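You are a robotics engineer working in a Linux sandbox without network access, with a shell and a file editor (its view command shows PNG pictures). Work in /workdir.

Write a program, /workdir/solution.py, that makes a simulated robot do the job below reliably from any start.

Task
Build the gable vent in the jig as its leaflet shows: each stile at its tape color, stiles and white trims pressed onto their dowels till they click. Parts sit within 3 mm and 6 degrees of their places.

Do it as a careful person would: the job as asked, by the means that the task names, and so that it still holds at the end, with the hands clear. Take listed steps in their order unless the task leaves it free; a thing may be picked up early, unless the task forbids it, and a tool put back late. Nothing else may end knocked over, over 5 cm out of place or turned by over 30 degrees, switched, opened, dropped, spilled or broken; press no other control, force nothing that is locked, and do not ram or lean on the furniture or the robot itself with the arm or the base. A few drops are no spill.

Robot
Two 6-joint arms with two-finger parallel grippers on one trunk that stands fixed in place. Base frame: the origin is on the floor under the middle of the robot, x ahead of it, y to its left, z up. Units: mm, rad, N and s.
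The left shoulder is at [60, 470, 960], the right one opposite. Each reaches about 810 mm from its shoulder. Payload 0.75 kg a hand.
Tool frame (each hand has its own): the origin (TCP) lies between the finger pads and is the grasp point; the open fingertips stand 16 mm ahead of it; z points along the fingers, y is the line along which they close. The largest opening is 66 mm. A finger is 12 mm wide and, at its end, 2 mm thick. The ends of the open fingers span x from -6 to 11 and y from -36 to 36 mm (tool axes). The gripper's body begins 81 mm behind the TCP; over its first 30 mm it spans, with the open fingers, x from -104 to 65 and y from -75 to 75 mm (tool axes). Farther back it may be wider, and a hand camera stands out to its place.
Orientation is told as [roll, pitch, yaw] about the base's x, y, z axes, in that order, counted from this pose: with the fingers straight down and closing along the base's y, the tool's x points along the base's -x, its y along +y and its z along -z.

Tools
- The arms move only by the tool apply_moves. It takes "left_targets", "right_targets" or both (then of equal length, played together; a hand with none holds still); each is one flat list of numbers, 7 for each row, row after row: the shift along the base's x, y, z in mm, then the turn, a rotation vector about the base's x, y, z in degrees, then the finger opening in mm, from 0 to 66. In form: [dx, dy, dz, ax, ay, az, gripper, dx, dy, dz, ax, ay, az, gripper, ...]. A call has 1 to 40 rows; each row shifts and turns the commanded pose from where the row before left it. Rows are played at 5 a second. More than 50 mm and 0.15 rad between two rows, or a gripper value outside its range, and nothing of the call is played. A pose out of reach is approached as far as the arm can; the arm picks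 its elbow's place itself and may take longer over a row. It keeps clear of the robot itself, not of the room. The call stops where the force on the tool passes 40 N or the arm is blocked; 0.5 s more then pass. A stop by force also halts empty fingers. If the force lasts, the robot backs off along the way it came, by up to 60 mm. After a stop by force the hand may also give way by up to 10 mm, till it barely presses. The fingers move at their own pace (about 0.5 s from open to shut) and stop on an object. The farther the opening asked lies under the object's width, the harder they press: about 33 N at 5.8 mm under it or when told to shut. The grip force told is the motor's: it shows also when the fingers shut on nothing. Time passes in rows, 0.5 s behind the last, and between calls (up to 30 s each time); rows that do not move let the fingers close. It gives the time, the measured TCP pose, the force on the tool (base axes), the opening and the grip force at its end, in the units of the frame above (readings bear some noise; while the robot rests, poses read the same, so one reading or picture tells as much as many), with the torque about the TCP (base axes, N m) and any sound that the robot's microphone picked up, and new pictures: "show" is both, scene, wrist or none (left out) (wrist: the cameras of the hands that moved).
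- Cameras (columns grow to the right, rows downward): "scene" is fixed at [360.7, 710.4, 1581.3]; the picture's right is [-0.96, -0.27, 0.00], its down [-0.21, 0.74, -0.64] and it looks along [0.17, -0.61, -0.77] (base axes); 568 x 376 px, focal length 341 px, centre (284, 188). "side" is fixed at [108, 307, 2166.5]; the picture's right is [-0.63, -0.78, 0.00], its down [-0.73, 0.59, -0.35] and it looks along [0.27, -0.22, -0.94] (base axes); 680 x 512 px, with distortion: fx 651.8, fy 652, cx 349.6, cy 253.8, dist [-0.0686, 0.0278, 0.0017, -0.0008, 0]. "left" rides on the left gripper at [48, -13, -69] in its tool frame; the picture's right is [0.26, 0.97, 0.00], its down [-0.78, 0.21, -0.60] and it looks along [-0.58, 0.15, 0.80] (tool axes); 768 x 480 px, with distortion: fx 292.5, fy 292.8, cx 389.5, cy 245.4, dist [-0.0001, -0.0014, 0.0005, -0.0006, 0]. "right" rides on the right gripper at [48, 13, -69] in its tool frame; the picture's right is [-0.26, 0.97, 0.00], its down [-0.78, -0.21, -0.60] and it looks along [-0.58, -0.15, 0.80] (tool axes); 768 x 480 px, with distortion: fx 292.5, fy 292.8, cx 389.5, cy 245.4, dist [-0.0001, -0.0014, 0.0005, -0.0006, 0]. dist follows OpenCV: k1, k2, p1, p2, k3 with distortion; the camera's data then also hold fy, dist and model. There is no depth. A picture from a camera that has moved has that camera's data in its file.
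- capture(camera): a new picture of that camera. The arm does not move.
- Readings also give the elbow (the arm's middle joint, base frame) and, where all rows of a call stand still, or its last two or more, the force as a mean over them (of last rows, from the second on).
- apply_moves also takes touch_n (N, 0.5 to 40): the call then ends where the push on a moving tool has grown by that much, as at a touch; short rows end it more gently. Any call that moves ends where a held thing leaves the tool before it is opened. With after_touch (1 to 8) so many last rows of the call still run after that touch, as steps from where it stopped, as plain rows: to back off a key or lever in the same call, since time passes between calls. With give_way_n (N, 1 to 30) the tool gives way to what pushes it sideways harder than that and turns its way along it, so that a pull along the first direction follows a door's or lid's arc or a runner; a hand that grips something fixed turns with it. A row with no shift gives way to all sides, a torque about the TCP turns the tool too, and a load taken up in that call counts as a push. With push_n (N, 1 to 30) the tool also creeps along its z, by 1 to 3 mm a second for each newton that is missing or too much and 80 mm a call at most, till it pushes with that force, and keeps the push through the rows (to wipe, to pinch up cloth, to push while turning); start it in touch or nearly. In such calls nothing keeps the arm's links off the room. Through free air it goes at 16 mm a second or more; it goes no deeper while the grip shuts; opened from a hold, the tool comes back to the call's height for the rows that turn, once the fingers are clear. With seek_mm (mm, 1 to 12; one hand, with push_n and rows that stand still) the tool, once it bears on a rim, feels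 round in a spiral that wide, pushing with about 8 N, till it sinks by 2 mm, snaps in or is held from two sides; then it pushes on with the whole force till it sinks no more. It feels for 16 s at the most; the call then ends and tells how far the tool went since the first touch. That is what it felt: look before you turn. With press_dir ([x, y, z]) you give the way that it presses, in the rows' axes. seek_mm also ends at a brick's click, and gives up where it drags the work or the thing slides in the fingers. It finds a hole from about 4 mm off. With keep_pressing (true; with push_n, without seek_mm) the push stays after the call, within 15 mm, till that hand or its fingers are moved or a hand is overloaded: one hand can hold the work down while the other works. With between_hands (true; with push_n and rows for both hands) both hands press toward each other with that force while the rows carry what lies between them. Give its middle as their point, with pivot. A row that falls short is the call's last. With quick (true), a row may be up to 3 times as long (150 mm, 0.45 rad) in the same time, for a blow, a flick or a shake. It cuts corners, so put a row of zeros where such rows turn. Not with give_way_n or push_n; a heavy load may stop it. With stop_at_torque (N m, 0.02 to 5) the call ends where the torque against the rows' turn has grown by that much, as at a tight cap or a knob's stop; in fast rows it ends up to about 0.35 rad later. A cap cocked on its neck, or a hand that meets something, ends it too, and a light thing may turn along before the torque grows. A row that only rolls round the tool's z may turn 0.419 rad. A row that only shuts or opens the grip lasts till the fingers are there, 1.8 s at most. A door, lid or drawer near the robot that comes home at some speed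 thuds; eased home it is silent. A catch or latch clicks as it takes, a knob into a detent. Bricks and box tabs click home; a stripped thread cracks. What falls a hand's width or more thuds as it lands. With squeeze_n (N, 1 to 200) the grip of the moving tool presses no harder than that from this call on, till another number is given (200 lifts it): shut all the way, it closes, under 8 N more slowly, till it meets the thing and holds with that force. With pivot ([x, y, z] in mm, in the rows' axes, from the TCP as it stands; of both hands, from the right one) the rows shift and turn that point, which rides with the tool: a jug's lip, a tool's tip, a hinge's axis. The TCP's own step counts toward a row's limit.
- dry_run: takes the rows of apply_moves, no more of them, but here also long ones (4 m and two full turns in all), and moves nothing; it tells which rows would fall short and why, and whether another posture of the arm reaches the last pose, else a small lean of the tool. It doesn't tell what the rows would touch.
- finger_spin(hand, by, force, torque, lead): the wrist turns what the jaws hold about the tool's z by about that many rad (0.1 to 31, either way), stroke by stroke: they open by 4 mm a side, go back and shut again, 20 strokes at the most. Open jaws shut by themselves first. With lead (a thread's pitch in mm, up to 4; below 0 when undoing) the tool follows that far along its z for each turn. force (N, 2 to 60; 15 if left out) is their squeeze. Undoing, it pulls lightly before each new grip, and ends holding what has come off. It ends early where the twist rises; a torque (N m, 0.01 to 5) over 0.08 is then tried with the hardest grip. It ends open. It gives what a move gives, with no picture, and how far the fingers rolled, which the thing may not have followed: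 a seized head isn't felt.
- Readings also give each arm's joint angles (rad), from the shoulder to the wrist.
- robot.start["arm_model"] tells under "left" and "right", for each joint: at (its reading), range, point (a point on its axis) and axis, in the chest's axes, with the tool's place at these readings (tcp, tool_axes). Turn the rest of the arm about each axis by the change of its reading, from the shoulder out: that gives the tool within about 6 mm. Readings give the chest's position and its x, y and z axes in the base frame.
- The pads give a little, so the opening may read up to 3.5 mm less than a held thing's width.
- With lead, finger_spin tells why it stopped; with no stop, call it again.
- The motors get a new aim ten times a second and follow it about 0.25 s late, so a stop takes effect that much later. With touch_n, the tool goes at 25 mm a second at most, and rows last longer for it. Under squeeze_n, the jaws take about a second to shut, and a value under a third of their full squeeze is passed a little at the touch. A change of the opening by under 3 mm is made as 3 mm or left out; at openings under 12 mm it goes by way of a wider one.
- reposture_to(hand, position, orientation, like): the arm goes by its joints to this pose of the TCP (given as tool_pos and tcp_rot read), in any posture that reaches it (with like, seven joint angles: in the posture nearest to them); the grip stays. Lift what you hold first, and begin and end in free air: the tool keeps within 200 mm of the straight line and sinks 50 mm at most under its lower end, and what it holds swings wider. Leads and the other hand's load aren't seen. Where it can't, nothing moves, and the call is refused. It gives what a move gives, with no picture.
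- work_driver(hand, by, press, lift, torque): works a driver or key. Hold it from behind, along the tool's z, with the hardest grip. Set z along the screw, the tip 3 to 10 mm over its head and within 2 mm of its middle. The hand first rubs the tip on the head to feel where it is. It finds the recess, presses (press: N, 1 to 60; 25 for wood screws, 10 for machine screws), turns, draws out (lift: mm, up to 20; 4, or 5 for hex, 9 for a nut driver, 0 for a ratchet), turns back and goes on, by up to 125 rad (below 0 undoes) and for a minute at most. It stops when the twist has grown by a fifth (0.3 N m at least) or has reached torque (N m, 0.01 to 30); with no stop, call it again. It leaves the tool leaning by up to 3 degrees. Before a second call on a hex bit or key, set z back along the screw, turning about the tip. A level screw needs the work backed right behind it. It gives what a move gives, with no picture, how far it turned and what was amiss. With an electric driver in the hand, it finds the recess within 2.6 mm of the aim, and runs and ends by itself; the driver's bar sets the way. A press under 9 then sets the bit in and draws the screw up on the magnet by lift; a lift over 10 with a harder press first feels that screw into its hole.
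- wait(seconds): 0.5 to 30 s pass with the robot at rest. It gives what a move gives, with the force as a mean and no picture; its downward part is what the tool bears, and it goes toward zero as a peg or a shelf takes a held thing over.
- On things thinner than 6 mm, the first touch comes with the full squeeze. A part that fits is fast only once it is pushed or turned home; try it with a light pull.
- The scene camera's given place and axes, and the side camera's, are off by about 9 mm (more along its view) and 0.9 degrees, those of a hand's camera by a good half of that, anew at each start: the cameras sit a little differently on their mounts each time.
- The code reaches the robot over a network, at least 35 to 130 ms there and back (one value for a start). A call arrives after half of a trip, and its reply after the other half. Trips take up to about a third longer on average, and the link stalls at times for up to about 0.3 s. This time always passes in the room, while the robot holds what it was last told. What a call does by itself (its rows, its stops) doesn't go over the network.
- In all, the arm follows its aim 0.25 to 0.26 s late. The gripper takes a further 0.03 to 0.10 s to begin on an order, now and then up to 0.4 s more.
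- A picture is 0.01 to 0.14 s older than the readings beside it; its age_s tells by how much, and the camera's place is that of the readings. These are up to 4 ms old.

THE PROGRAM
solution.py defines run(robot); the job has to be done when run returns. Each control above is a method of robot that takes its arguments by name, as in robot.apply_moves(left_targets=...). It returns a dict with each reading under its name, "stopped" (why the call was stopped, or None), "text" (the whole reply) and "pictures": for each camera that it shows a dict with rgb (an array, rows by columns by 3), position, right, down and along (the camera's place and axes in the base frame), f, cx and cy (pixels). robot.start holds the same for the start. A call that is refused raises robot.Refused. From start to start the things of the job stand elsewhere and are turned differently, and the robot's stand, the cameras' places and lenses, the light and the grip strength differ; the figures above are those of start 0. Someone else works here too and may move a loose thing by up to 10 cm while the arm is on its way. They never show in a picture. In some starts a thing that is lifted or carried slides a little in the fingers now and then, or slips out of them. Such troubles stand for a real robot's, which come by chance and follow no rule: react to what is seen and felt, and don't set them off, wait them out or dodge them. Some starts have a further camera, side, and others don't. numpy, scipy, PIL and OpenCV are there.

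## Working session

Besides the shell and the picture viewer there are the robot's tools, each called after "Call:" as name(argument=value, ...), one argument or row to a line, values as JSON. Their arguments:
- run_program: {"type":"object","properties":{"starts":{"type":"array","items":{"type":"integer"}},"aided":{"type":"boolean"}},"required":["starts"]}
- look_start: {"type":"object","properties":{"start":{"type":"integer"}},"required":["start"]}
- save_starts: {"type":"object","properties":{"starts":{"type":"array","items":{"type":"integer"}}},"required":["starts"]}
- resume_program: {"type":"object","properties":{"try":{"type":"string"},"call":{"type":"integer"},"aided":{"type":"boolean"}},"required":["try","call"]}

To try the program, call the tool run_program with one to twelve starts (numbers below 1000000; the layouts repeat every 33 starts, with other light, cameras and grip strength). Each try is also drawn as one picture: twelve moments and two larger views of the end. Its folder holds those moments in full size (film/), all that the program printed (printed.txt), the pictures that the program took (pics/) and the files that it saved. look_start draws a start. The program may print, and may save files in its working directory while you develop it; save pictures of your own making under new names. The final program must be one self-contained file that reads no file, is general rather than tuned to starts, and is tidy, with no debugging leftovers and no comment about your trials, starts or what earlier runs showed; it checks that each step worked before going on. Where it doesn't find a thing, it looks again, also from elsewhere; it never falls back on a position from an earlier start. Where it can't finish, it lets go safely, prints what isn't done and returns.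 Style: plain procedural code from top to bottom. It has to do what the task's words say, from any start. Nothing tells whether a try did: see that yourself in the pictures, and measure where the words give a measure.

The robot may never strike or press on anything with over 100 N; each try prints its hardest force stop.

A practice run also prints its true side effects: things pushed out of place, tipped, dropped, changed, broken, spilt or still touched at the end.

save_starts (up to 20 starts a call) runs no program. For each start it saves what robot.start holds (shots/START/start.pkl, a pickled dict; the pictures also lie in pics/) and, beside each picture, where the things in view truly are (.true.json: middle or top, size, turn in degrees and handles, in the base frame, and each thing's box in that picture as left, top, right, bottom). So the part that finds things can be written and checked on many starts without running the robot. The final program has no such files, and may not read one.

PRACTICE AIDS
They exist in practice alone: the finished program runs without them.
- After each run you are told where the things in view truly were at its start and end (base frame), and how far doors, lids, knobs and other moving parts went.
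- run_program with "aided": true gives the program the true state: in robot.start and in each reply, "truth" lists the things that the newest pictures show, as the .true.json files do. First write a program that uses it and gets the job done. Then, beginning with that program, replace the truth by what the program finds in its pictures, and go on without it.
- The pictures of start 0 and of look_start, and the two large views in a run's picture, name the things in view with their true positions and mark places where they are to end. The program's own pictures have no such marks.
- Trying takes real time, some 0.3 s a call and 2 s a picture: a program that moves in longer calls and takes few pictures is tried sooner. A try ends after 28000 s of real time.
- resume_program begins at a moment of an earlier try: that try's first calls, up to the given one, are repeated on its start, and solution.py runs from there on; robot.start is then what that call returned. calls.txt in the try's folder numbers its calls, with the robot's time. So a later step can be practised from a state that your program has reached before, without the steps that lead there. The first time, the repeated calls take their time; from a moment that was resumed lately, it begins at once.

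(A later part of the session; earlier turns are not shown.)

```bash
cd /workdir; awk '/MARK seat2/{p=1} p' runs/030_start110/log.txt | grep -v "slip guess\|resting\|closed" | cut -c1-130 | sed -n '18,75p'; grep "^SETBACK 426" runs/030_start100/log.txt
```

```text
      hold change [ 1.2 -0.1  0.9 -0.1 -0.1  0.2]
   169 fit end board left 0.74 59 0.85 212 2.08
   170 fit end board right 0.9 153 0.85 212 2.08
      hold change [ 0.2  0.1 -0.3  0.1 -0.  -0.2]
      seen at [-2.4  0.4 63.2 -2.9  0.5 52.5]
      felt [-0.6  0.9 24.2 -0.6  1.  23.9] [0.2 0.3 0.2]
   171 fit end board left 0.74 60 0.72 150 2.3
   172 fit end board right 0.71 90 0.72 150 2.3
      hold change [-0.2 -0.6  0.2  0.3  0.1 -0.2]
      seen at [-0.7  0.5 24.5 -0.7  0.2 24. ]
   173 fit end board left 0.85 149 0.84 262 7.97
   174 fit end board right 0.82 113 0.84 262 7.97
      seated at [ 0.4 -0.1  9.6  0.4 -0.4  9.7] [ 0.3 -0.  -0.1]
      push at 0 cost 0.2 lean 3
      press left 4 [-2.5  3.   8.6] [-1.  -0.5  1.   0.2 -0.1  0.2] [-1.1  0.1 -1. ]
      press left 6 [-2.4  1.4  8. ] [-1.  -0.5  0.9  0.2 -0.1  0.2] [-1.1  0.1 -0.9]
      press left 1 [-1.3  1.1  0.7] [-1.3 -1.6  1.   0.5 -0.3  0.2] [-1.9  1.  -0.9]
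   175 fit end board left 0.81 186 0.85 344 14.0
   176 fit end board right 0.9 158 0.85 344 14.0
      seated at [ 0.6 -1.   9.4  0.6 -1.2  9.9] [ 0.2 -0.3 -0.1]
      push at 55 cost 0.3 lean 1
      press left 4 [-2.3  2.  10.8] [ 0.8  0.8  1.7 -0.1 -0.1 -0.1] [ 1.2  0.  -1.7]
      press left 10 [-3.8  2.6 11.8] [ 0.8  1.2  1.9 -0.2 -0.1 -0.1] [ 1.5 -0.2 -1.9]
      press left 1 [ 0.3 -0.4  1.8] [ 1.4 -1.6  1.4  0.5 -0.1 -0.3] [-0.3  2.1 -1.4]
   177 fit end board left 0.81 161 0.83 380 11.56
   178 fit end board right 0.84 219 0.83 380 11.56
      seated at [-0.2 -0.7  9.7 -0.2 -0.7  9.8] [ 0. -0.  0.]
      push at -55 cost 0.3 lean 2
      press left 4 [-2.3  2.4 10.4] [ 0.2  0.3  0.8 -0.   0.2  0.4] [ 0.1 -0.3 -0.8]
      press left 14 [-1.   1.5 14.7] [ 0.2  0.5  1.1 -0.1  0.6  0.4] [ 0.1 -0.5 -1.1]
      press left 1 [1.3 0.1 1.9] [-2.4 -0.5  1.   0.3 -0.1  0.4] [-2.   1.4 -0.9]
   179 fit end board left 0.83 202 0.85 354 9.56
   180 fit end board right 0.86 152 0.85 354 9.56
      seated at [ 0.2 -0.2  9.6  0.2 -0.6  9.5] [ 0.2  0.1 -0.2]
      push at 0 cost 0.1 lean 3
      press left 4 [-1.6  2.2  9.6] [-1.1 -0.   1.   0.1 -0.1 -0.3] [ 0.8 -0.7 -1. ]
      press left 18 [-3.5  4.1 17.8] [-1.2  0.   1.2  0.1 -0.2 -0.2] [ 0.9 -0.7 -1.3]
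      press left 1 [-0.5 -0.2 -0.1] [ 4.4  1.   0.5 -0.   1.3 -0.2] [-3.   3.4 -0.5]
   181 fit end board left 0.81 180 0.84 389 9.01
   182 fit end board right 0.86 209 0.84 389 9.01
      seated at [ 0.  -0.6  9.6  0.  -0.6  9.7] [ 0.2 -0.1 -0. ]
end board: the end board is not home
SETBACK 356 182 [([431.0, 149.0, 779.0], 0, [752.0, 806.0]), ([430.0, -89.0, 779.0], 0, [752.0, 806.0])]
  plan end board left w12x3a30 0.1 pick up 357
   183 fit end board left 0.84 185 0.84 185 0.18
   184 fit end board left 0.85 168 0.84 352 0.18
   185 fit end board left 0.83 184 0.84 352 0.18
  plan end board left w12x3a30 0.1 put in 368
      entry 0.0 0.0 2.0
   186 fit end board left 0.73 60 0.79 177 5.03
   187 fit end board right 0.82 117 0.79 177 5.03
      hold change [-1.3  1.  -0.3  0.1  0.1  0.1]
   188 fit end board left 0.73 59 0.8 181 5.24
   189 fit end board right 0.84 122 0.8 181 5.24
      hold change [ 0.6 -0.1  0.3  0.  -0.1 -0.1]
      seen at [-1.5 -0.5 64.3 -2.1 -0.5 53.4]
      felt [-0.5  0.2 24.6 -0.5 -0.3 24.1] [ 0.5 -0.7  0.6]
   190 fit end board left 0.72 58 0.77 170 4.17
SETBACK 426 228 [([351.0, -281.0, 770.0], -96, [746.0, 795.0]), ([385.0, -285.0, 770.0], -96, [746.0, 795.0]), ([416.0, -288.0, 771.0], -96, [746.0, 795.0]), ([437.0, -292.0, 775.0], -96, [755.0, 795.0]), ([486.0, -296.0, 770.0], -96, [746.0, 795.0])]
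```

```bash
cd /workdir && wc -l dev/p*.py dev/x*.py && ls runs | tail -20
```

```text
    66 dev/p1_geom.py
   163 dev/p2_shapes.py
   226 dev/p3_vision.py
   139 dev/p4_arm.py
   338 dev/p5_move.py
   251 dev/p6_look.py
   420 dev/p7_find.py
   278 dev/p8_plan.py
   617 dev/p9_handle.py
    32 dev/x1.py
    26 dev/x10.py
    10 dev/x11.py
    17 dev/x12.py
    17 dev/x2.py
    26 dev/x3.py
     9 dev/x4.py
    15 dev/x5.py
     8 dev/x6.py
    27 dev/x7.py
    32 dev/x8.py
    10 dev/x9.py
    81 dev/xlib.py
  2808 total
025_start5
026_start0
026_start26
026_start29
027_start20
027_start6
028_start66
028_start74
028_start75
028_start76
028_start80
028_start95
029_start66
029_start71
029_start75
029_start91
030_start100
030_start102
030_start105
030_start110
```

```bash
cd /workdir && cat dev/p1_geom.py dev/p2_shapes.py
```

```text
from types import SimpleNamespace as Bag

import cv2
import numpy as np
from scipy.optimize import least_squares
from scipy.spatial import ConvexHull
from scipy.spatial.transform import Rotation

# ---------------------------------------------------------------- poses (4 x 4, mm)

EX, EY, EZ = np.eye(3)


def unit(v):
    v = np.asarray(v, float)
    return v / np.maximum(np.linalg.norm(v, axis=-1, keepdims=True), 1e-12)


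def pose(R=None, p=(0, 0, 0)):
    T = np.eye(4)
    if R is not None:
        T[:3, :3] = R
    T[:3, 3] = p
    return T


def shift(x, y=None, z=None):
    return pose(None, x if y is None else (x, y, z))


def spin(axis, degrees):
    return pose(cv2.Rodrigues(unit(axis) * np.radians(degrees))[0])


def inv(T):
    return pose(T[:3, :3].T, -T[:3, :3].T @ T[:3, 3])


def carry(T, points):
    return np.asarray(points, float) @ T[:3, :3].T + T[:3, 3]


def rotvec(R):
    return Rotation.from_matrix(R[:3, :3]).as_rotvec()


def nudged(T, step, about):
    """T turned by step[3:] (rad) about a point and shifted by step[:3]."""
    R = cv2.Rodrigues(np.asarray(step[3:], float))[0]
    return pose(R, about - R @ about + step[:3]) @ T


def gap(A, B, at=(0, 0, 0)):
    """Distance (mm) at a point of the body and angle (degrees) between two poses."""
    return (np.linalg.norm(carry(A, at) - carry(B, at)),
            np.degrees(np.linalg.norm(rotvec(A[:3, :3] @ B[:3, :3].T))))


def heading(T):
    return np.degrees(np.arctan2(T[1, 0], T[0, 0]))


def flat(x, y, z, yaw):
    return shift(x, y, z) @ spin(EZ, yaw)


# ---------------------------------------------------------------- shapes of the parts
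# Each part has its origin in the middle of its underside, x along its length and z up.

WOOD, WHITE, BLUE, GREEN, PINE, DARK = range(6)
TABLE_Z = 740.0
FRAME_H = 12.0
STILE_H = 44.0
DOWEL_H = 10.0
SLAT_LEAN = 40.0
SLOT_X = (-60.0, -20.0, 20.0, 60.0, 100.0)
END_SLOT_X = 119.0
SLOT_BACK = 74.0
DOWEL_Y = 82.0


def box(x0, x1, y0, y1, z0, z1):
    return np.array([(x, y, z) for x in (x0, x1) for y in (y0, y1) for z in (z0, z1)], float)


def dowel(x, y, z, height=DOWEL_H):
    a = np.radians(np.arange(0, 360, 30))
    rings = ((3.0, z), (3.0, z + height - 1.2), (2.0, z + height))
    return np.array([(x + r * np.cos(t), y + r * np.sin(t), h) for r, h in rings for t in a])


def faces_of(points):
    eq = ConvexHull(points).equations
    return eq[np.unique(np.round(eq, 3) + 0.0, axis=0, return_index=True)[1]]


def inside(planes, points):
    return ((points @ planes[..., :3].transpose(0, 2, 1) + planes[:, None, :, 3]).max(2) < 0).any(0)


def build_shape(blocks, tapes=(), hidden=(), bevel=0.0):
    """Convex blocks (points, stuff) become points along the edges that a camera can see.

    Tapes are flat patches (corners, normal, stuff); hidden blocks only hide edges."""
    solids = [faces_of(p) for p, _ in blocks] + [faces_of(p) for p in hidden]
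    most = max(len(f) for f in solids)
    planes = np.array([np.vstack([f] + [f[:1]] * (most - len(f))) for f in solids])
    rows = []

    def line(a, b, n1, n2, stuff, radius):
        n = max(1, int(round(np.linalg.norm(b - a) / 2.0)))
        for t in (np.arange(n) + 0.5) / n:
            rows.append(np.r_[a + t * (b - a), unit(b - a), n1, n2, stuff, radius])

    for (points, stuff), faces in zip(blocks, solids):
        on = np.abs(points @ faces[:, :3].T + faces[:, 3]) < 1e-2
        for i in range(len(faces)):
            for j in range(i):
                ends = points[on[:, i] & on[:, j]]
                if len(ends) == 2:
                    line(*ends, faces[i, :3], faces[j, :3], stuff, 0.0 if stuff == PINE else bevel)
    r = np.array(rows)
    n1, n2 = r[:, 6:9], r[:, 9:12]
    bend = (n1 * n2).sum(1, keepdims=True)
    off1, off2 = unit(n2 - bend * n1), unit(n1 - bend * n2)
    buried = np.zeros(len(r), bool)
    for n, off in ((n1, off1), (n2, off2)):
        buried |= inside(planes, r[:, :3] + 0.1 * n - 0.3 * off)
    rows = list(r[~buried])
    for corners, normal, stuff in tapes:
        corners = np.array(corners, float)
        for a, b in zip(corners, np.roll(corners, -1, 0)):
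            out = unit(np.cross(b - a, normal))
            out *= np.sign(out @ (a - corners.mean(0)))
            line(a + 0.1 * normal, b + 0.1 * normal, normal, out, stuff, 0.0)
    r = np.array(rows)
    corners = np.vstack([p for p, stuff in blocks if stuff != PINE])
    return Bag(planes=planes, at=r[:, :3], along=r[:, 3:6], n1=r[:, 6:9], n2=r[:, 9:12],
               stuff=r[:, 12].astype(int), bevel=r[:, 13], lo=corners.min(0), hi=corners.max(0),
               material=blocks[0][1], blocks=[p for p, stuff in blocks if stuff != PINE],
               boxes=[(corners.min(0), corners.max(0))] + [(p.min(0), p.max(0)) for p, stuff in blocks if stuff == PINE])


def patch(x0, x1, y0, y1, z):
    return [(x0, y0, z), (x1, y0, z), (x1, y1, z), (x0, y1, z)]


def frame_shape():
    blocks = [(box(-150, 150, *y, 0, FRAME_H), WOOD) for y in ((-105, -66), (66, 105))]
    blocks += [(box(*x, -66, 66, 0, FRAME_H), WOOD) for x in ((-150, -110), (110, 150))]
    blocks += [(dowel(x, y, FRAME_H, 14.0), PINE) for x in (-100, 60) for y in (-DOWEL_Y, DOWEL_Y)]
    hidden = [box(-110.2, 110.2, -66.2, 66.2, 0, FRAME_H - 6)]
    for sx in (-1, 1):
        for sy in (-1, 1):
            hidden.append(box(sx * 110, sx * 167, sy * 104.9, sy * 122, -1, 10))
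            hidden.append(box(sx * 149.9, sx * 167, sy * 68, sy * 122, -1, 10))
    tapes = [(patch(-45, 5, s * 80, s * 103, FRAME_H), EZ, c) for s, c in ((-1, BLUE), (1, GREEN))]
    return build_shape(blocks, tapes, hidden, bevel=0.8)


def stile_shape(colour):
    """The slots face +y on the blue stile and -y on the green one."""
    s = 1 if colour == BLUE else -1
    slope = np.tan(np.radians(SLAT_LEAN))
    walls = [[(-135, 0), (-135, 44)]]
    for x, half, lean, flare in ([(-END_SLOT_X, 6.5, 0, 2.0)] + [(x, 5.85, slope, 2.6) for x in SLOT_X]
                                 + [(END_SLOT_X, 6.5, 0, 2.0)]):
        for side in (-1, 1):
            foot = x + side * half
            walls.append([(foot, 0), (foot - 40 * lean, 40), (foot - 44 * lean + side * flare, 44)])
    walls.append([(135, 0), (135, 44)])
    blocks = [(box(-135, 135, -11 * s, 5 * s, 0, STILE_H), WOOD)]
    for left, right in zip(walls[::2], walls[1::2]):
        blocks.append((np.array([(x, y * s, z) for x, z in left + right for y in (5, 11)], float), WOOD))
    blocks += [(dowel(x, -3 * s, STILE_H), PINE) for x in (-80, 80)]
    side = [(x, -11 * s, z) for x, z in ((-45, 21), (5, 21), (5, 43), (-45, 43))]
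    tapes = [(patch(-45, 5, -10.5 * s, 4.5 * s, STILE_H), EZ, colour), (side, -s * EY, colour)]
    return build_shape(blocks, tapes)


def plain_shape(length, width, height, stuff, dowels=()):
    blocks = [(box(-length / 2, length / 2, -width / 2, width / 2, 0, height), stuff)]
    return build_shape(blocks + [(dowel(x, 0, height), PINE) for x in dowels], bevel=0.8)


def rack_shape():
    blocks = [(box(-55, 55, -125, 125, 0, 6), WOOD)]
    for x in (-42, 42):
        blocks += [(box(x - 6, x + 6, max(y - 12, -125), min(y + 12, 125), 6, 20), WOOD) for y in range(-119, 120, 34)]
    return build_shape(blocks)


def leaflet_shape():
    """The printed sheet leans back; its origin is the middle of its lower edge."""
    shape = build_shape([(np.array([(x, y + d, z) for x in (-210, 210) for y, z in ((0, 2), (151, 264)) for d in (0, 3)]), WHITE)])
    shape.boxes = [(np.array([-210, 0.57 * z, 0]), np.array([210, 195, z + 38])) for z in range(0, 230, 38)]
    return shape


SHAPES = {
    "rack": rack_shape(),
    "leaflet": leaflet_shape(),
    "frame": frame_shape(),
    "blue stile": stile_shape(BLUE),
    "green stile": stile_shape(GREEN),
    "end board": plain_shape(147, 12, 44, WOOD, (-35, 35)),
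    "slat": plain_shape(146, 8, 49, WOOD),
    "long trim": plain_shape(278, 40, 18, WHITE),
    "short trim": plain_shape(122, 40, 18, WHITE),
}


def make_body(kind, T=None):
    return Bag(kind=kind, shape=SHAPES[kind], T=np.eye(4) if T is None else T.copy(), solid=True, placed=False,
               astray=False, rack=None, way_out=None)


def make_zone(*boxes):
    """A room to keep out of, given as (x0, x1, y0, y1, z0, z1) boxes."""
    return Bag(kind="zone", T=np.eye(4), solid=False,
               shape=Bag(boxes=[(np.array(b[::2], float), np.array(b[1::2], float)) for b in boxes]))


def corners_of(body):
    return carry(body.T, box(*np.column_stack([body.shape.lo, body.shape.hi]).ravel()))


def middle_of(body):
    return carry(body.T, (body.shape.lo + body.shape.hi) / 2)
```

```bash
cd /workdir && cat dev/p3_vision.py dev/p4_arm.py
```

```text
# ---------------------------------------------------------------- pictures and edge fitting

def project(view, T, points):
    """Pixels and depths of base-frame points for a camera at T."""
    c = (points - T[:3, 3]) @ T[:3, :3]
    depth = c[..., 2]
    z = np.maximum(depth, 1.0)
    x, y = np.clip(c[..., 0] / z, -3, 3), np.clip(c[..., 1] / z, -3, 3)
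    k1, k2, p1, p2 = view.dist[:4]
    r2 = np.minimum(x * x + y * y, view.widest)
    radial = 1 + k1 * r2 + k2 * r2 * r2
    xd = x * radial + 2 * p1 * x * y + p2 * (r2 + 2 * x * x)
    yd = y * radial + p1 * (r2 + 2 * y * y) + 2 * p2 * x * y
    return np.stack([view.fx * xd + view.cx, view.fy * yd + view.cy], -1), depth


def sample(image, pixels):
    shape = pixels.shape[:-1]
    grid = pixels.reshape(shape[0], -1, 2).astype(np.float32)
    out = cv2.remap(image, grid[..., 0], grid[..., 1], cv2.INTER_LINEAR, borderMode=cv2.BORDER_CONSTANT)
    return out.reshape(shape + image.shape[2:])


def ramp(x, low, high):
    return np.clip((x - low) / (high - low), 0, 1)


def make_view(picture):
    """A picture with its lens, its pose as told, and maps of brightness, tint and kind of stuff."""
    rgb = picture["rgb"].astype(np.float32)
    h, w = rgb.shape[:2]
    u, _, vt = np.linalg.svd(np.column_stack([picture[k] for k in ("right", "down", "along")]))
    view = Bag(rgb=picture["rgb"], fx=picture["f"], fy=picture.get("fy", picture["f"]), w=w, h=h,
               cx=picture["cx"], cy=picture["cy"], dist=np.array(picture.get("dist", np.zeros(5)), float),
               told=pose(u @ vt, picture["position"]), free=np.ones((h, w), np.float32))
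    view.T = view.told.copy()
    view.widest = 1.3 * (w * w + h * h) / (4 * view.fx ** 2)
    soft = np.log(cv2.GaussianBlur(rgb, (0, 0), 1.1) + 6)
    red, yellow = soft[..., 0] - soft[..., 1], soft[..., 1] - soft[..., 2]
    light = soft.mean(2)
    grey = (light > 4.1) & (light < 5.45) & (red > -0.05) & (red < 0.24) & (yellow > -0.05) & (yellow < 0.33)
    cast = (np.median(red[grey]), np.median(yellow[grey])) if grey.sum() > 5000 else (0.09, 0.15)
    red, yellow = red - cast[0], yellow - cast[1]
    view.light, view.red, view.yellow = light, red, yellow
    wood = ramp(red + 0.3 * yellow, 0.12, 0.24)
    view.stuff = np.dstack([
        wood,
        (1 - wood) * ramp(light, 4.0, 4.5) * (1 - ramp(np.abs(red), 0.15, 0.25)),
        ramp(-yellow, 0.25, 0.4) * ramp(-red, 0.15, 0.3),
        ramp(-red, 0.25, 0.4) * ramp(yellow, 0.05, 0.2),
        ramp(red + yellow, 0.02, 0.12) * ramp(light, 3.8, 4.2),
        (1 - wood) * (1 - ramp(light, 4.5, 4.9))]).astype(np.float32)
    view.feature = np.dstack([np.sqrt(cv2.GaussianBlur(rgb, (0, 0), 0.6).mean(2) + 6) / 5.5,
                              1.6 * red, 0.8 * yellow]).astype(np.float32)
    return view


def hidden_by(planes, eye, points):
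    """Which points lie behind one of the convex blocks, seen from the eye."""
    start = planes[..., :3] @ eye + planes[..., 3] + 0.25
    rate = (points - eye) @ planes[..., :3].transpose(0, 2, 1)
    t = -start[:, None, :] / np.where(np.abs(rate) < 1e-9, 1e-9, rate)
    enter = np.where(rate < 0, t, 0).max(2)
    leave = np.where(rate >= 0, t, 1).min(2)
    return (enter < np.minimum(leave, 1)).any(0)


def visible_edges(view, body, bodies, spacing=4.0):
    """The edge points of a body that the view should show, in the body's own axes."""
    s = body.shape
    eye = carry(inv(body.T), view.T[:3, 3])
    ray = unit(eye - s.at)
    f1, f2 = (s.n1 * ray).sum(1), (s.n2 * ray).sum(1)
    taped = (s.stuff == BLUE) | (s.stuff == GREEN)
    outline = (f1 > 0) != (f2 > 0)
    crease = (np.minimum(f1, f2) > 0.12) & ((s.n1 * s.n2).sum(1) < 0.5) & (s.stuff < PINE)
    keep = np.where(taped, f1 > 0.15, outline | crease)
    out = unit(np.cross(s.along, ray))
    out *= np.sign((out * np.where(taped[:, None], s.n2, s.n1 + s.n2)).sum(1))[:, None]
    round_off = np.where(outline[:, None], out, unit(s.n1 + s.n2)) - s.n1 - s.n2
    at = s.at + s.bevel[:, None] * round_off
    pixels, depth = project(view, view.T, carry(body.T, at))
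    step = np.linalg.norm(project(view, view.T, carry(body.T, at + 2 * s.along))[0] - pixels, axis=1)
    keep &= (depth > 15) & (step > 0.4) & (sample(view.free, pixels[:, None])[:, 0] > 0.99)
    keep &= (np.arange(len(at)) * 0.618034) % 1 < step / spacing
    index = np.flatnonzero(keep)
    for other in bodies:
        if len(index):
            to_other = inv(other.T) @ body.T
            lifted = s.at[index] + 0.2 * out[index]
            index = index[~hidden_by(other.shape.planes, carry(to_other, eye), carry(to_other, lifted))]
    return Bag(view=view, body=body, at=at[index], along=s.along[index], out=out[index],
               stuff=s.stuff[index], outline=(outline | taped)[index],
               weight=np.clip(step[index] / spacing, 1, 2.5))


def draw_edges(e):
    """Where the edge points fall in the picture, and the outward normals there."""
    view, T = e.view, e.body.T
    e.pixel, depth = project(view, view.T, carry(T, e.at))
    e.zoom = np.clip(view.fx / np.maximum(depth, 1), 0.9, 4.0)
    tangent = unit(project(view, view.T, carry(T, e.at + 0.5 * e.along))[0] - e.pixel)
    e.normal = np.column_stack([-tangent[:, 1], tangent[:, 0]])
    outward = project(view, view.T, carry(T, e.at + 0.5 * e.out))[0] - e.pixel
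    e.normal *= np.where((e.normal * outward).sum(1) < 0, -1, 1)[:, None]
    return tangent


def edge_rates(e, centre):
    """How the edge points move across their edges as the body shifts, and turns about the centre."""
    X = carry(e.body.T, e.at)
    pixels = project(e.view, e.view.T, X + 0.1 * np.eye(4, 3)[:, None])[0]
    slope = 10 * ((pixels[:3] - pixels[3]) * e.normal).sum(2).T
    return np.hstack([slope, np.cross(X - centre, slope)])


def in_pixels(e, width):
    return np.clip(width * e.zoom, 1.0, 20.0)


def search_edges(e, width):
    """For each edge point: places across the edge where the picture has a fitting step, with scores."""
    view, tangent = e.view, draw_edges(e)
    reach = int(2.5 * in_pixels(e, width).max() + 2)
    offsets = np.arange(-reach - 3, reach + 4.0)
    across = e.pixel[:, None] + offsets[None, :, None] * e.normal[:, None]
    strips = [sample(view.feature, across + k * tangent[:, None]) for k in (-2.5, -1, 1, 2.5)]
    profile = np.mean(strips, 0)
    size = np.linalg.norm(profile[:, 2:] - profile[:, :-2], axis=2)
    lengthwise = np.linalg.norm(strips[0] - strips[3], axis=2)[:, 1:-1]
    left, mid, right = size[:, 1:-3], size[:, 2:-2], size[:, 3:-1]
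    peak = (mid > left) & (mid >= right)
    e.offset = offsets[3:-3] + np.clip(0.5 * (right - left) / np.maximum(2 * mid - left - right, 1e-6), -0.5, 0.5)
    own = np.zeros(across.shape[:2], np.float32)
    for stuff in np.unique(e.stuff):
        rows = e.stuff == stuff
        own[rows] = sample(np.ascontiguousarray(view.stuff[..., stuff]), across[rows])
    inner, outer = np.maximum(own[:, :-6], own[:, 1:-5]), own[:, 6:]
    brighter = ramp(profile[:, 1:-5, 0] - profile[:, 5:-1, 0], -0.05, 0.1)
    darker = ramp(profile[:, 5:-1, 0] - profile[:, 1:-5, 0], 0.05, 0.4)
    contrast = np.select([e.stuff[:, None] == WHITE, e.stuff[:, None] == DARK],
                         [0.2 + 0.8 * brighter, darker], 1 - 0.45 * outer)
    likely = inner * np.where(e.outline[:, None], contrast, 0.6 * outer)
    free = sample(view.free, across)
    strength = np.maximum(mid - 0.7 * lengthwise[:, 2:-2] - 0.015, 0)
    e.score = peak * likely * strength / (strength + 0.07) * (np.minimum(free[:, :-6], free[:, 6:]) > 0.99)


def matched(e, width):
    """Distance to the likeliest steps near each edge point, and how much that match counts."""
    pixel = project(e.view, e.view.T, carry(e.body.T, e.at))[0]
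    miss = e.offset - ((pixel - e.pixel) * e.normal).sum(1)[:, None]
    pull = e.score * np.exp(-0.5 * (miss / in_pixels(e, width)[:, None]) ** 2)
    total = (pull * e.score).sum(1)
    return (pull * e.score * miss).sum(1) / (total + 1e-9), pull.max(1)


def cross_matrix(v):
    return np.array([[0, -v[2], v[1]], [v[2], 0, -v[0]], [-v[1], v[0], 0]])


def tie(node, sigma, to=None, about=(0, 0, 0), axes=np.eye(3)):
    """A prior that keeps a view or body where it is now, alone or relative to another one.

    sigma: mm along and degrees about the axes, at the point `about`; both are given in the node's frame."""
    sigma = np.repeat(sigma, 3) if len(sigma) == 2 else np.array(sigma, float)
    return Bag(node=node, to=to, T=node.T.copy() if to is None else inv(to.T) @ node.T, axes=axes,
               about=np.array(about, float), sigma=np.r_[sigma[:3], np.radians(sigma[3:])])


def fit(views, bodies, ties, widths, others=()):
    """Moves the tied views and bodies till the bodies' edges lie on the pictures' edges.

    The widths (mm) tell how far from an edge its match is sought, stage by stage."""
    nodes = list({id(t.node): t.node for t in ties}.values())
    slot = {id(n): slice(6 * i, 6 * i + 6) for i, n in enumerate(nodes)}
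    centre = np.mean([b.T[:3, 3] for b in bodies], 0)
    edges, H, strain = [], np.eye(6 * len(nodes)), 0.0
    for stage, width in enumerate(widths):
        if stage % 2 == 0:
            edges = [visible_edges(v, b, list(bodies) + list(others), 4.0 if width < 3 else 7.0)
                     for v in views for b in bodies if id(v) in slot or id(b) in slot]
            edges = [e for e in edges if len(e.at)]
        for e in edges:
            search_edges(e, width)
        for _ in range(4):
            H, g, strain = np.zeros((6 * len(nodes),) * 2), np.zeros(6 * len(nodes)), 0.0
            for e in edges:
                miss, weight = matched(e, width)
                rates = edge_rates(e, centre)
                J = np.zeros((len(rates), len(g)))
                for node, sign in ((e.body, 1), (e.view, -1)):
                    if id(node) in slot:
                        J[:, slot[id(node)]] = sign * rates
                weight = weight * e.weight / (2.1 * in_pixels(e, width)) ** 2
                H += J.T @ (J * weight[:, None])
                g += J.T @ (weight * miss)
            for t in ties:
                want = t.T if t.to is None else t.to.T @ t.T
                at, axes = carry(t.node.T, t.about), (want[:3, :3] @ t.axes).T
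                miss = np.r_[axes @ (carry(want, t.about) - at), axes @ rotvec(want @ inv(t.node.T))] / t.sigma
                rate = np.block([[axes, -axes @ cross_matrix(at - centre)], [np.zeros((3, 3)), axes]])
                J = np.zeros((6, len(g)))
                for node, sign in ((t.node, 1), (t.to, -1)):
                    if id(node) in slot:
                        J[:, slot[id(node)]] = sign * rate / t.sigma[:, None]
                H += J.T @ J
                g += J.T @ miss
                strain += miss @ miss
            step = np.linalg.solve(H, g)
            for n in nodes:
                n.T = nudged(n.T, step[slot[id(n)]], centre)
    result = Bag(edges=edges, strain=strain, spread=np.linalg.inv(H), slot=slot, centre=centre, total=0.0)
    for e in edges:
        e.hit = matched(e, 0.7)[1]
        result.total += (e.hit * e.weight).sum()
    return result


def support(result, body=None, view=None):
    """Share and number of edge points that were found again in the pictures."""
    hits = [e.hit > 0.12 for e in result.edges if (body is None or e.body is body) and (view is None or e.view is view)]
    hits = np.concatenate(hits) if hits else np.zeros(0)
    return hits.sum() / max(len(hits), 1), int(hits.sum())




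# ---------------------------------------------------------------- the arms

UPPER_ARM = np.array([60.0, 0.0, 300.0])
FOREARM = 300.0
HAND = 199.7
WIDE_OPEN = 66.0
FINGER_TIP = 16.0
JOINT_LOW = np.array([-2.9, -1.7, 0.42, -2.9, 0.2, -2.95])
JOINT_HIGH = np.array([2.9, 1.19, 2.7, 2.9, 2.12, 2.95])
LEVERS = np.array([600.0, 600.0, 400.0, 200.0, 200.0, 80.0])


def turns(axis, angles):
    """Rotation matrices about y (1) or z (2)."""
    i, j = (2, 0) if axis == 1 else (0, 1)
    R = np.zeros(np.shape(angles) + (3, 3))
    R[..., axis, axis] = 1
    R[..., i, i] = R[..., j, j] = np.cos(angles)
    R[..., j, i] = np.sin(angles)
    R[..., i, j] = -np.sin(angles)
    return R


def chain(arm, q):
    """Elbow, wrist and tool pose for joint angles, as the robot itself reckons them."""
    A = turns(2, q[..., 0]) @ turns(1, q[..., 1])
    elbow = arm.shoulder + A @ UPPER_ARM
    A = A @ turns(1, q[..., 2])
    wrist = elbow + FOREARM * A[..., 2]
    A = A @ turns(2, q[..., 3]) @ turns(1, q[..., 4]) @ turns(2, q[..., 5])
    T = np.zeros(q.shape[:-1] + (4, 4))
    T[..., :3, :3], T[..., :3, 3], T[..., 3, 3] = A, wrist + HAND * A[..., 2], 1
    return elbow, wrist, T


def solve(arm, T):
    """Joint angles (elbow up) for tool poses as the robot reckons them; too far gives a straight elbow."""
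    w = T[..., :3, 3] - HAND * T[..., :3, 2] - arm.shoulder
    out, far, upper = np.hypot(w[..., 0], w[..., 1]), np.linalg.norm(w, axis=-1), np.linalg.norm(UPPER_ARM)
    swing = np.arctan2(w[..., 1], w[..., 0])
    lift = np.arctan2(out, w[..., 2]) - np.arccos(np.clip((upper ** 2 + far ** 2 - FOREARM ** 2) / (2 * upper * far), -1, 1))
    fore = np.arctan2(out - upper * np.sin(lift), w[..., 2] - upper * np.cos(lift))
    lift = lift - np.arctan2(UPPER_ARM[0], UPPER_ARM[2])
    M = np.swapaxes(turns(2, swing) @ turns(1, fore), -1, -2) @ T[..., :3, :3]
    return np.stack([swing, lift, fore - lift, np.arctan2(M[..., 1, 2], M[..., 0, 2]),
                     np.arccos(np.clip(M[..., 2, 2], -1, 1)), np.arctan2(M[..., 2, 1], -M[..., 2, 0])], -1)


def tool_at(arm, q=None):
    """Where the tool really is at these joint readings."""
    return arm.base @ chain(arm, (arm.q if q is None else q) + arm.offsets)[2]


def joints_for(arm, T):
    q = solve(arm, inv(arm.base) @ T) - arm.offsets
    return (q + np.pi) % (2 * np.pi) - np.pi


def leeway(q):
    """How far (rad) the joints stay inside their working range; below zero is out of reach."""
    return np.minimum(q - JOINT_LOW, JOINT_HIGH - q).min(-1)


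def take_readings(arm, reply):
    R = Rotation.from_euler("xyz", reply[arm.side + "_tcp_rot"]).as_matrix() @ np.diag([-1.0, 1.0, -1.0])
    arm.read = pose(R, reply[arm.side + "_tool_pos"])
    mirror = -1 if arm.side == "left" else 1
    arm.joints = [float(a) for a in reply[arm.side + "_joint angles"]]
    coarse = np.delete(arm.joints, 2) * [mirror, 1, 1, mirror, 1, mirror]
    fine = solve(arm, arm.read)
    arm.q = fine if np.abs(fine - coarse).max() < 0.02 else coarse
    arm.opening = reply[arm.side + "_opening"]
    arm.squeeze = reply[arm.side + "_grip_force"]
    arm.force = np.array(reply[arm.side + "_wrist_force"], float)


def make_arm(side, start):
    arm = Bag(side=side, shoulder=np.array([60.0, 470.0 if side == "left" else -470.0, 960.0]),
              base=np.eye(4), offsets=np.zeros(6), errors=np.zeros(18), sights=[], fingers_seen=None,
              sag=np.zeros(6), way=np.zeros(6), grip=WIDE_OPEN, held=None, hold=None, width=0.0, claims=[],
              unsure=True, unseen=0, misses=0)
    take_readings(arm, start)
    view = make_view(start["pictures"][side])
    arm.lens = {k: getattr(view, k) for k in ("fx", "fy", "cx", "cy", "w", "h", "dist", "widest")}
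    arm.told_mount = inv(arm.read) @ view.told
    arm.mount = arm.told_mount.copy()
    return arm


def set_errors(arm, errors):
    """Errors of the stand (6), the joints' zeros (6) and the camera's mount (6), each in units of its usual size."""
    size = np.r_[7, 7, 7, np.radians([0.5, 0.5, 0.5, 1, 1, 1, 3, 3, 4]), 4, 4, 8, np.radians([0.6, 0.6, 0.6])]
    x = errors * size
    arm.errors = errors
    arm.base = nudged(np.eye(4), x[:6], arm.shoulder)
    arm.offsets = x[6:12]
    arm.mount = arm.told_mount @ nudged(np.eye(4), x[12:], np.zeros(3))


def pose_miss(A, B, centre):
    D = A @ inv(B)
    return np.r_[carry(D, centre) - centre, cv2.Rodrigues(D[:3, :3])[0].ravel()]


def note_sight(world, view, result):
    """Keeps a camera pose that was measured against the frame, for the calibration of its arm."""
    spread = result.spread[result.slot[id(view)], result.slot[id(view)]]
    lever = np.eye(6)
    lever[:3, 3:] = cross_matrix(carry(view.T, (0, 0, 85)) - result.centre)
    spread = spread + lever @ np.diag([0.5] * 3 + [np.radians(0.12)] * 3) ** 2 @ lever.T
    to_frame = inv(world.frame.T)
    view.arm.sights.append(Bag(q=view.q, T=to_frame @ view.T, centre=carry(to_frame, result.centre),
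                               weight=np.linalg.cholesky(np.linalg.inv(spread)).T))


def sight_misses(arm, frame_pose):
    cameras = tool_at(arm, np.array([s.q for s in arm.sights]).reshape(-1, 6)) @ arm.mount
    misses = [s.weight @ pose_miss(T, frame_pose @ s.T, carry(frame_pose, s.centre)) for s, T in zip(arm.sights, cameras)]
    if arm.fingers_seen is not None:
        miss = pose_miss(inv(arm.mount), inv(arm.fingers_seen), carry(inv(arm.mount), (0, 0, FINGER_TIP)))
        misses.append(miss / np.r_[0.5, 0.5, 1.5, np.radians([0.8, 0.8, 0.5])])
    return np.concatenate([m / (1 + m @ m / 40) ** 0.25 for m in misses] + [arm.errors])


def calibrate(world, arms, move_frame=False):
    """Fits the arms' errors (and at first the frame's place) to all that their cameras have measured."""
    start = world.frame.T

    def misses(x):
        if move_frame:
            world.frame.T = shift(10 * x[-3], 10 * x[-2], 0) @ start @ spin(EZ, x[-1])
        for i, arm in enumerate(arms):
            set_errors(arm, x[18 * i:18 * i + 18].copy())
        return np.concatenate([sight_misses(arm, world.frame.T) for arm in arms] + [0.01 * x[-3:]])

    x = np.concatenate([arm.errors for arm in arms] + [np.zeros(3)])
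    misses(least_squares(misses, x, max_nfev=6).x)
```

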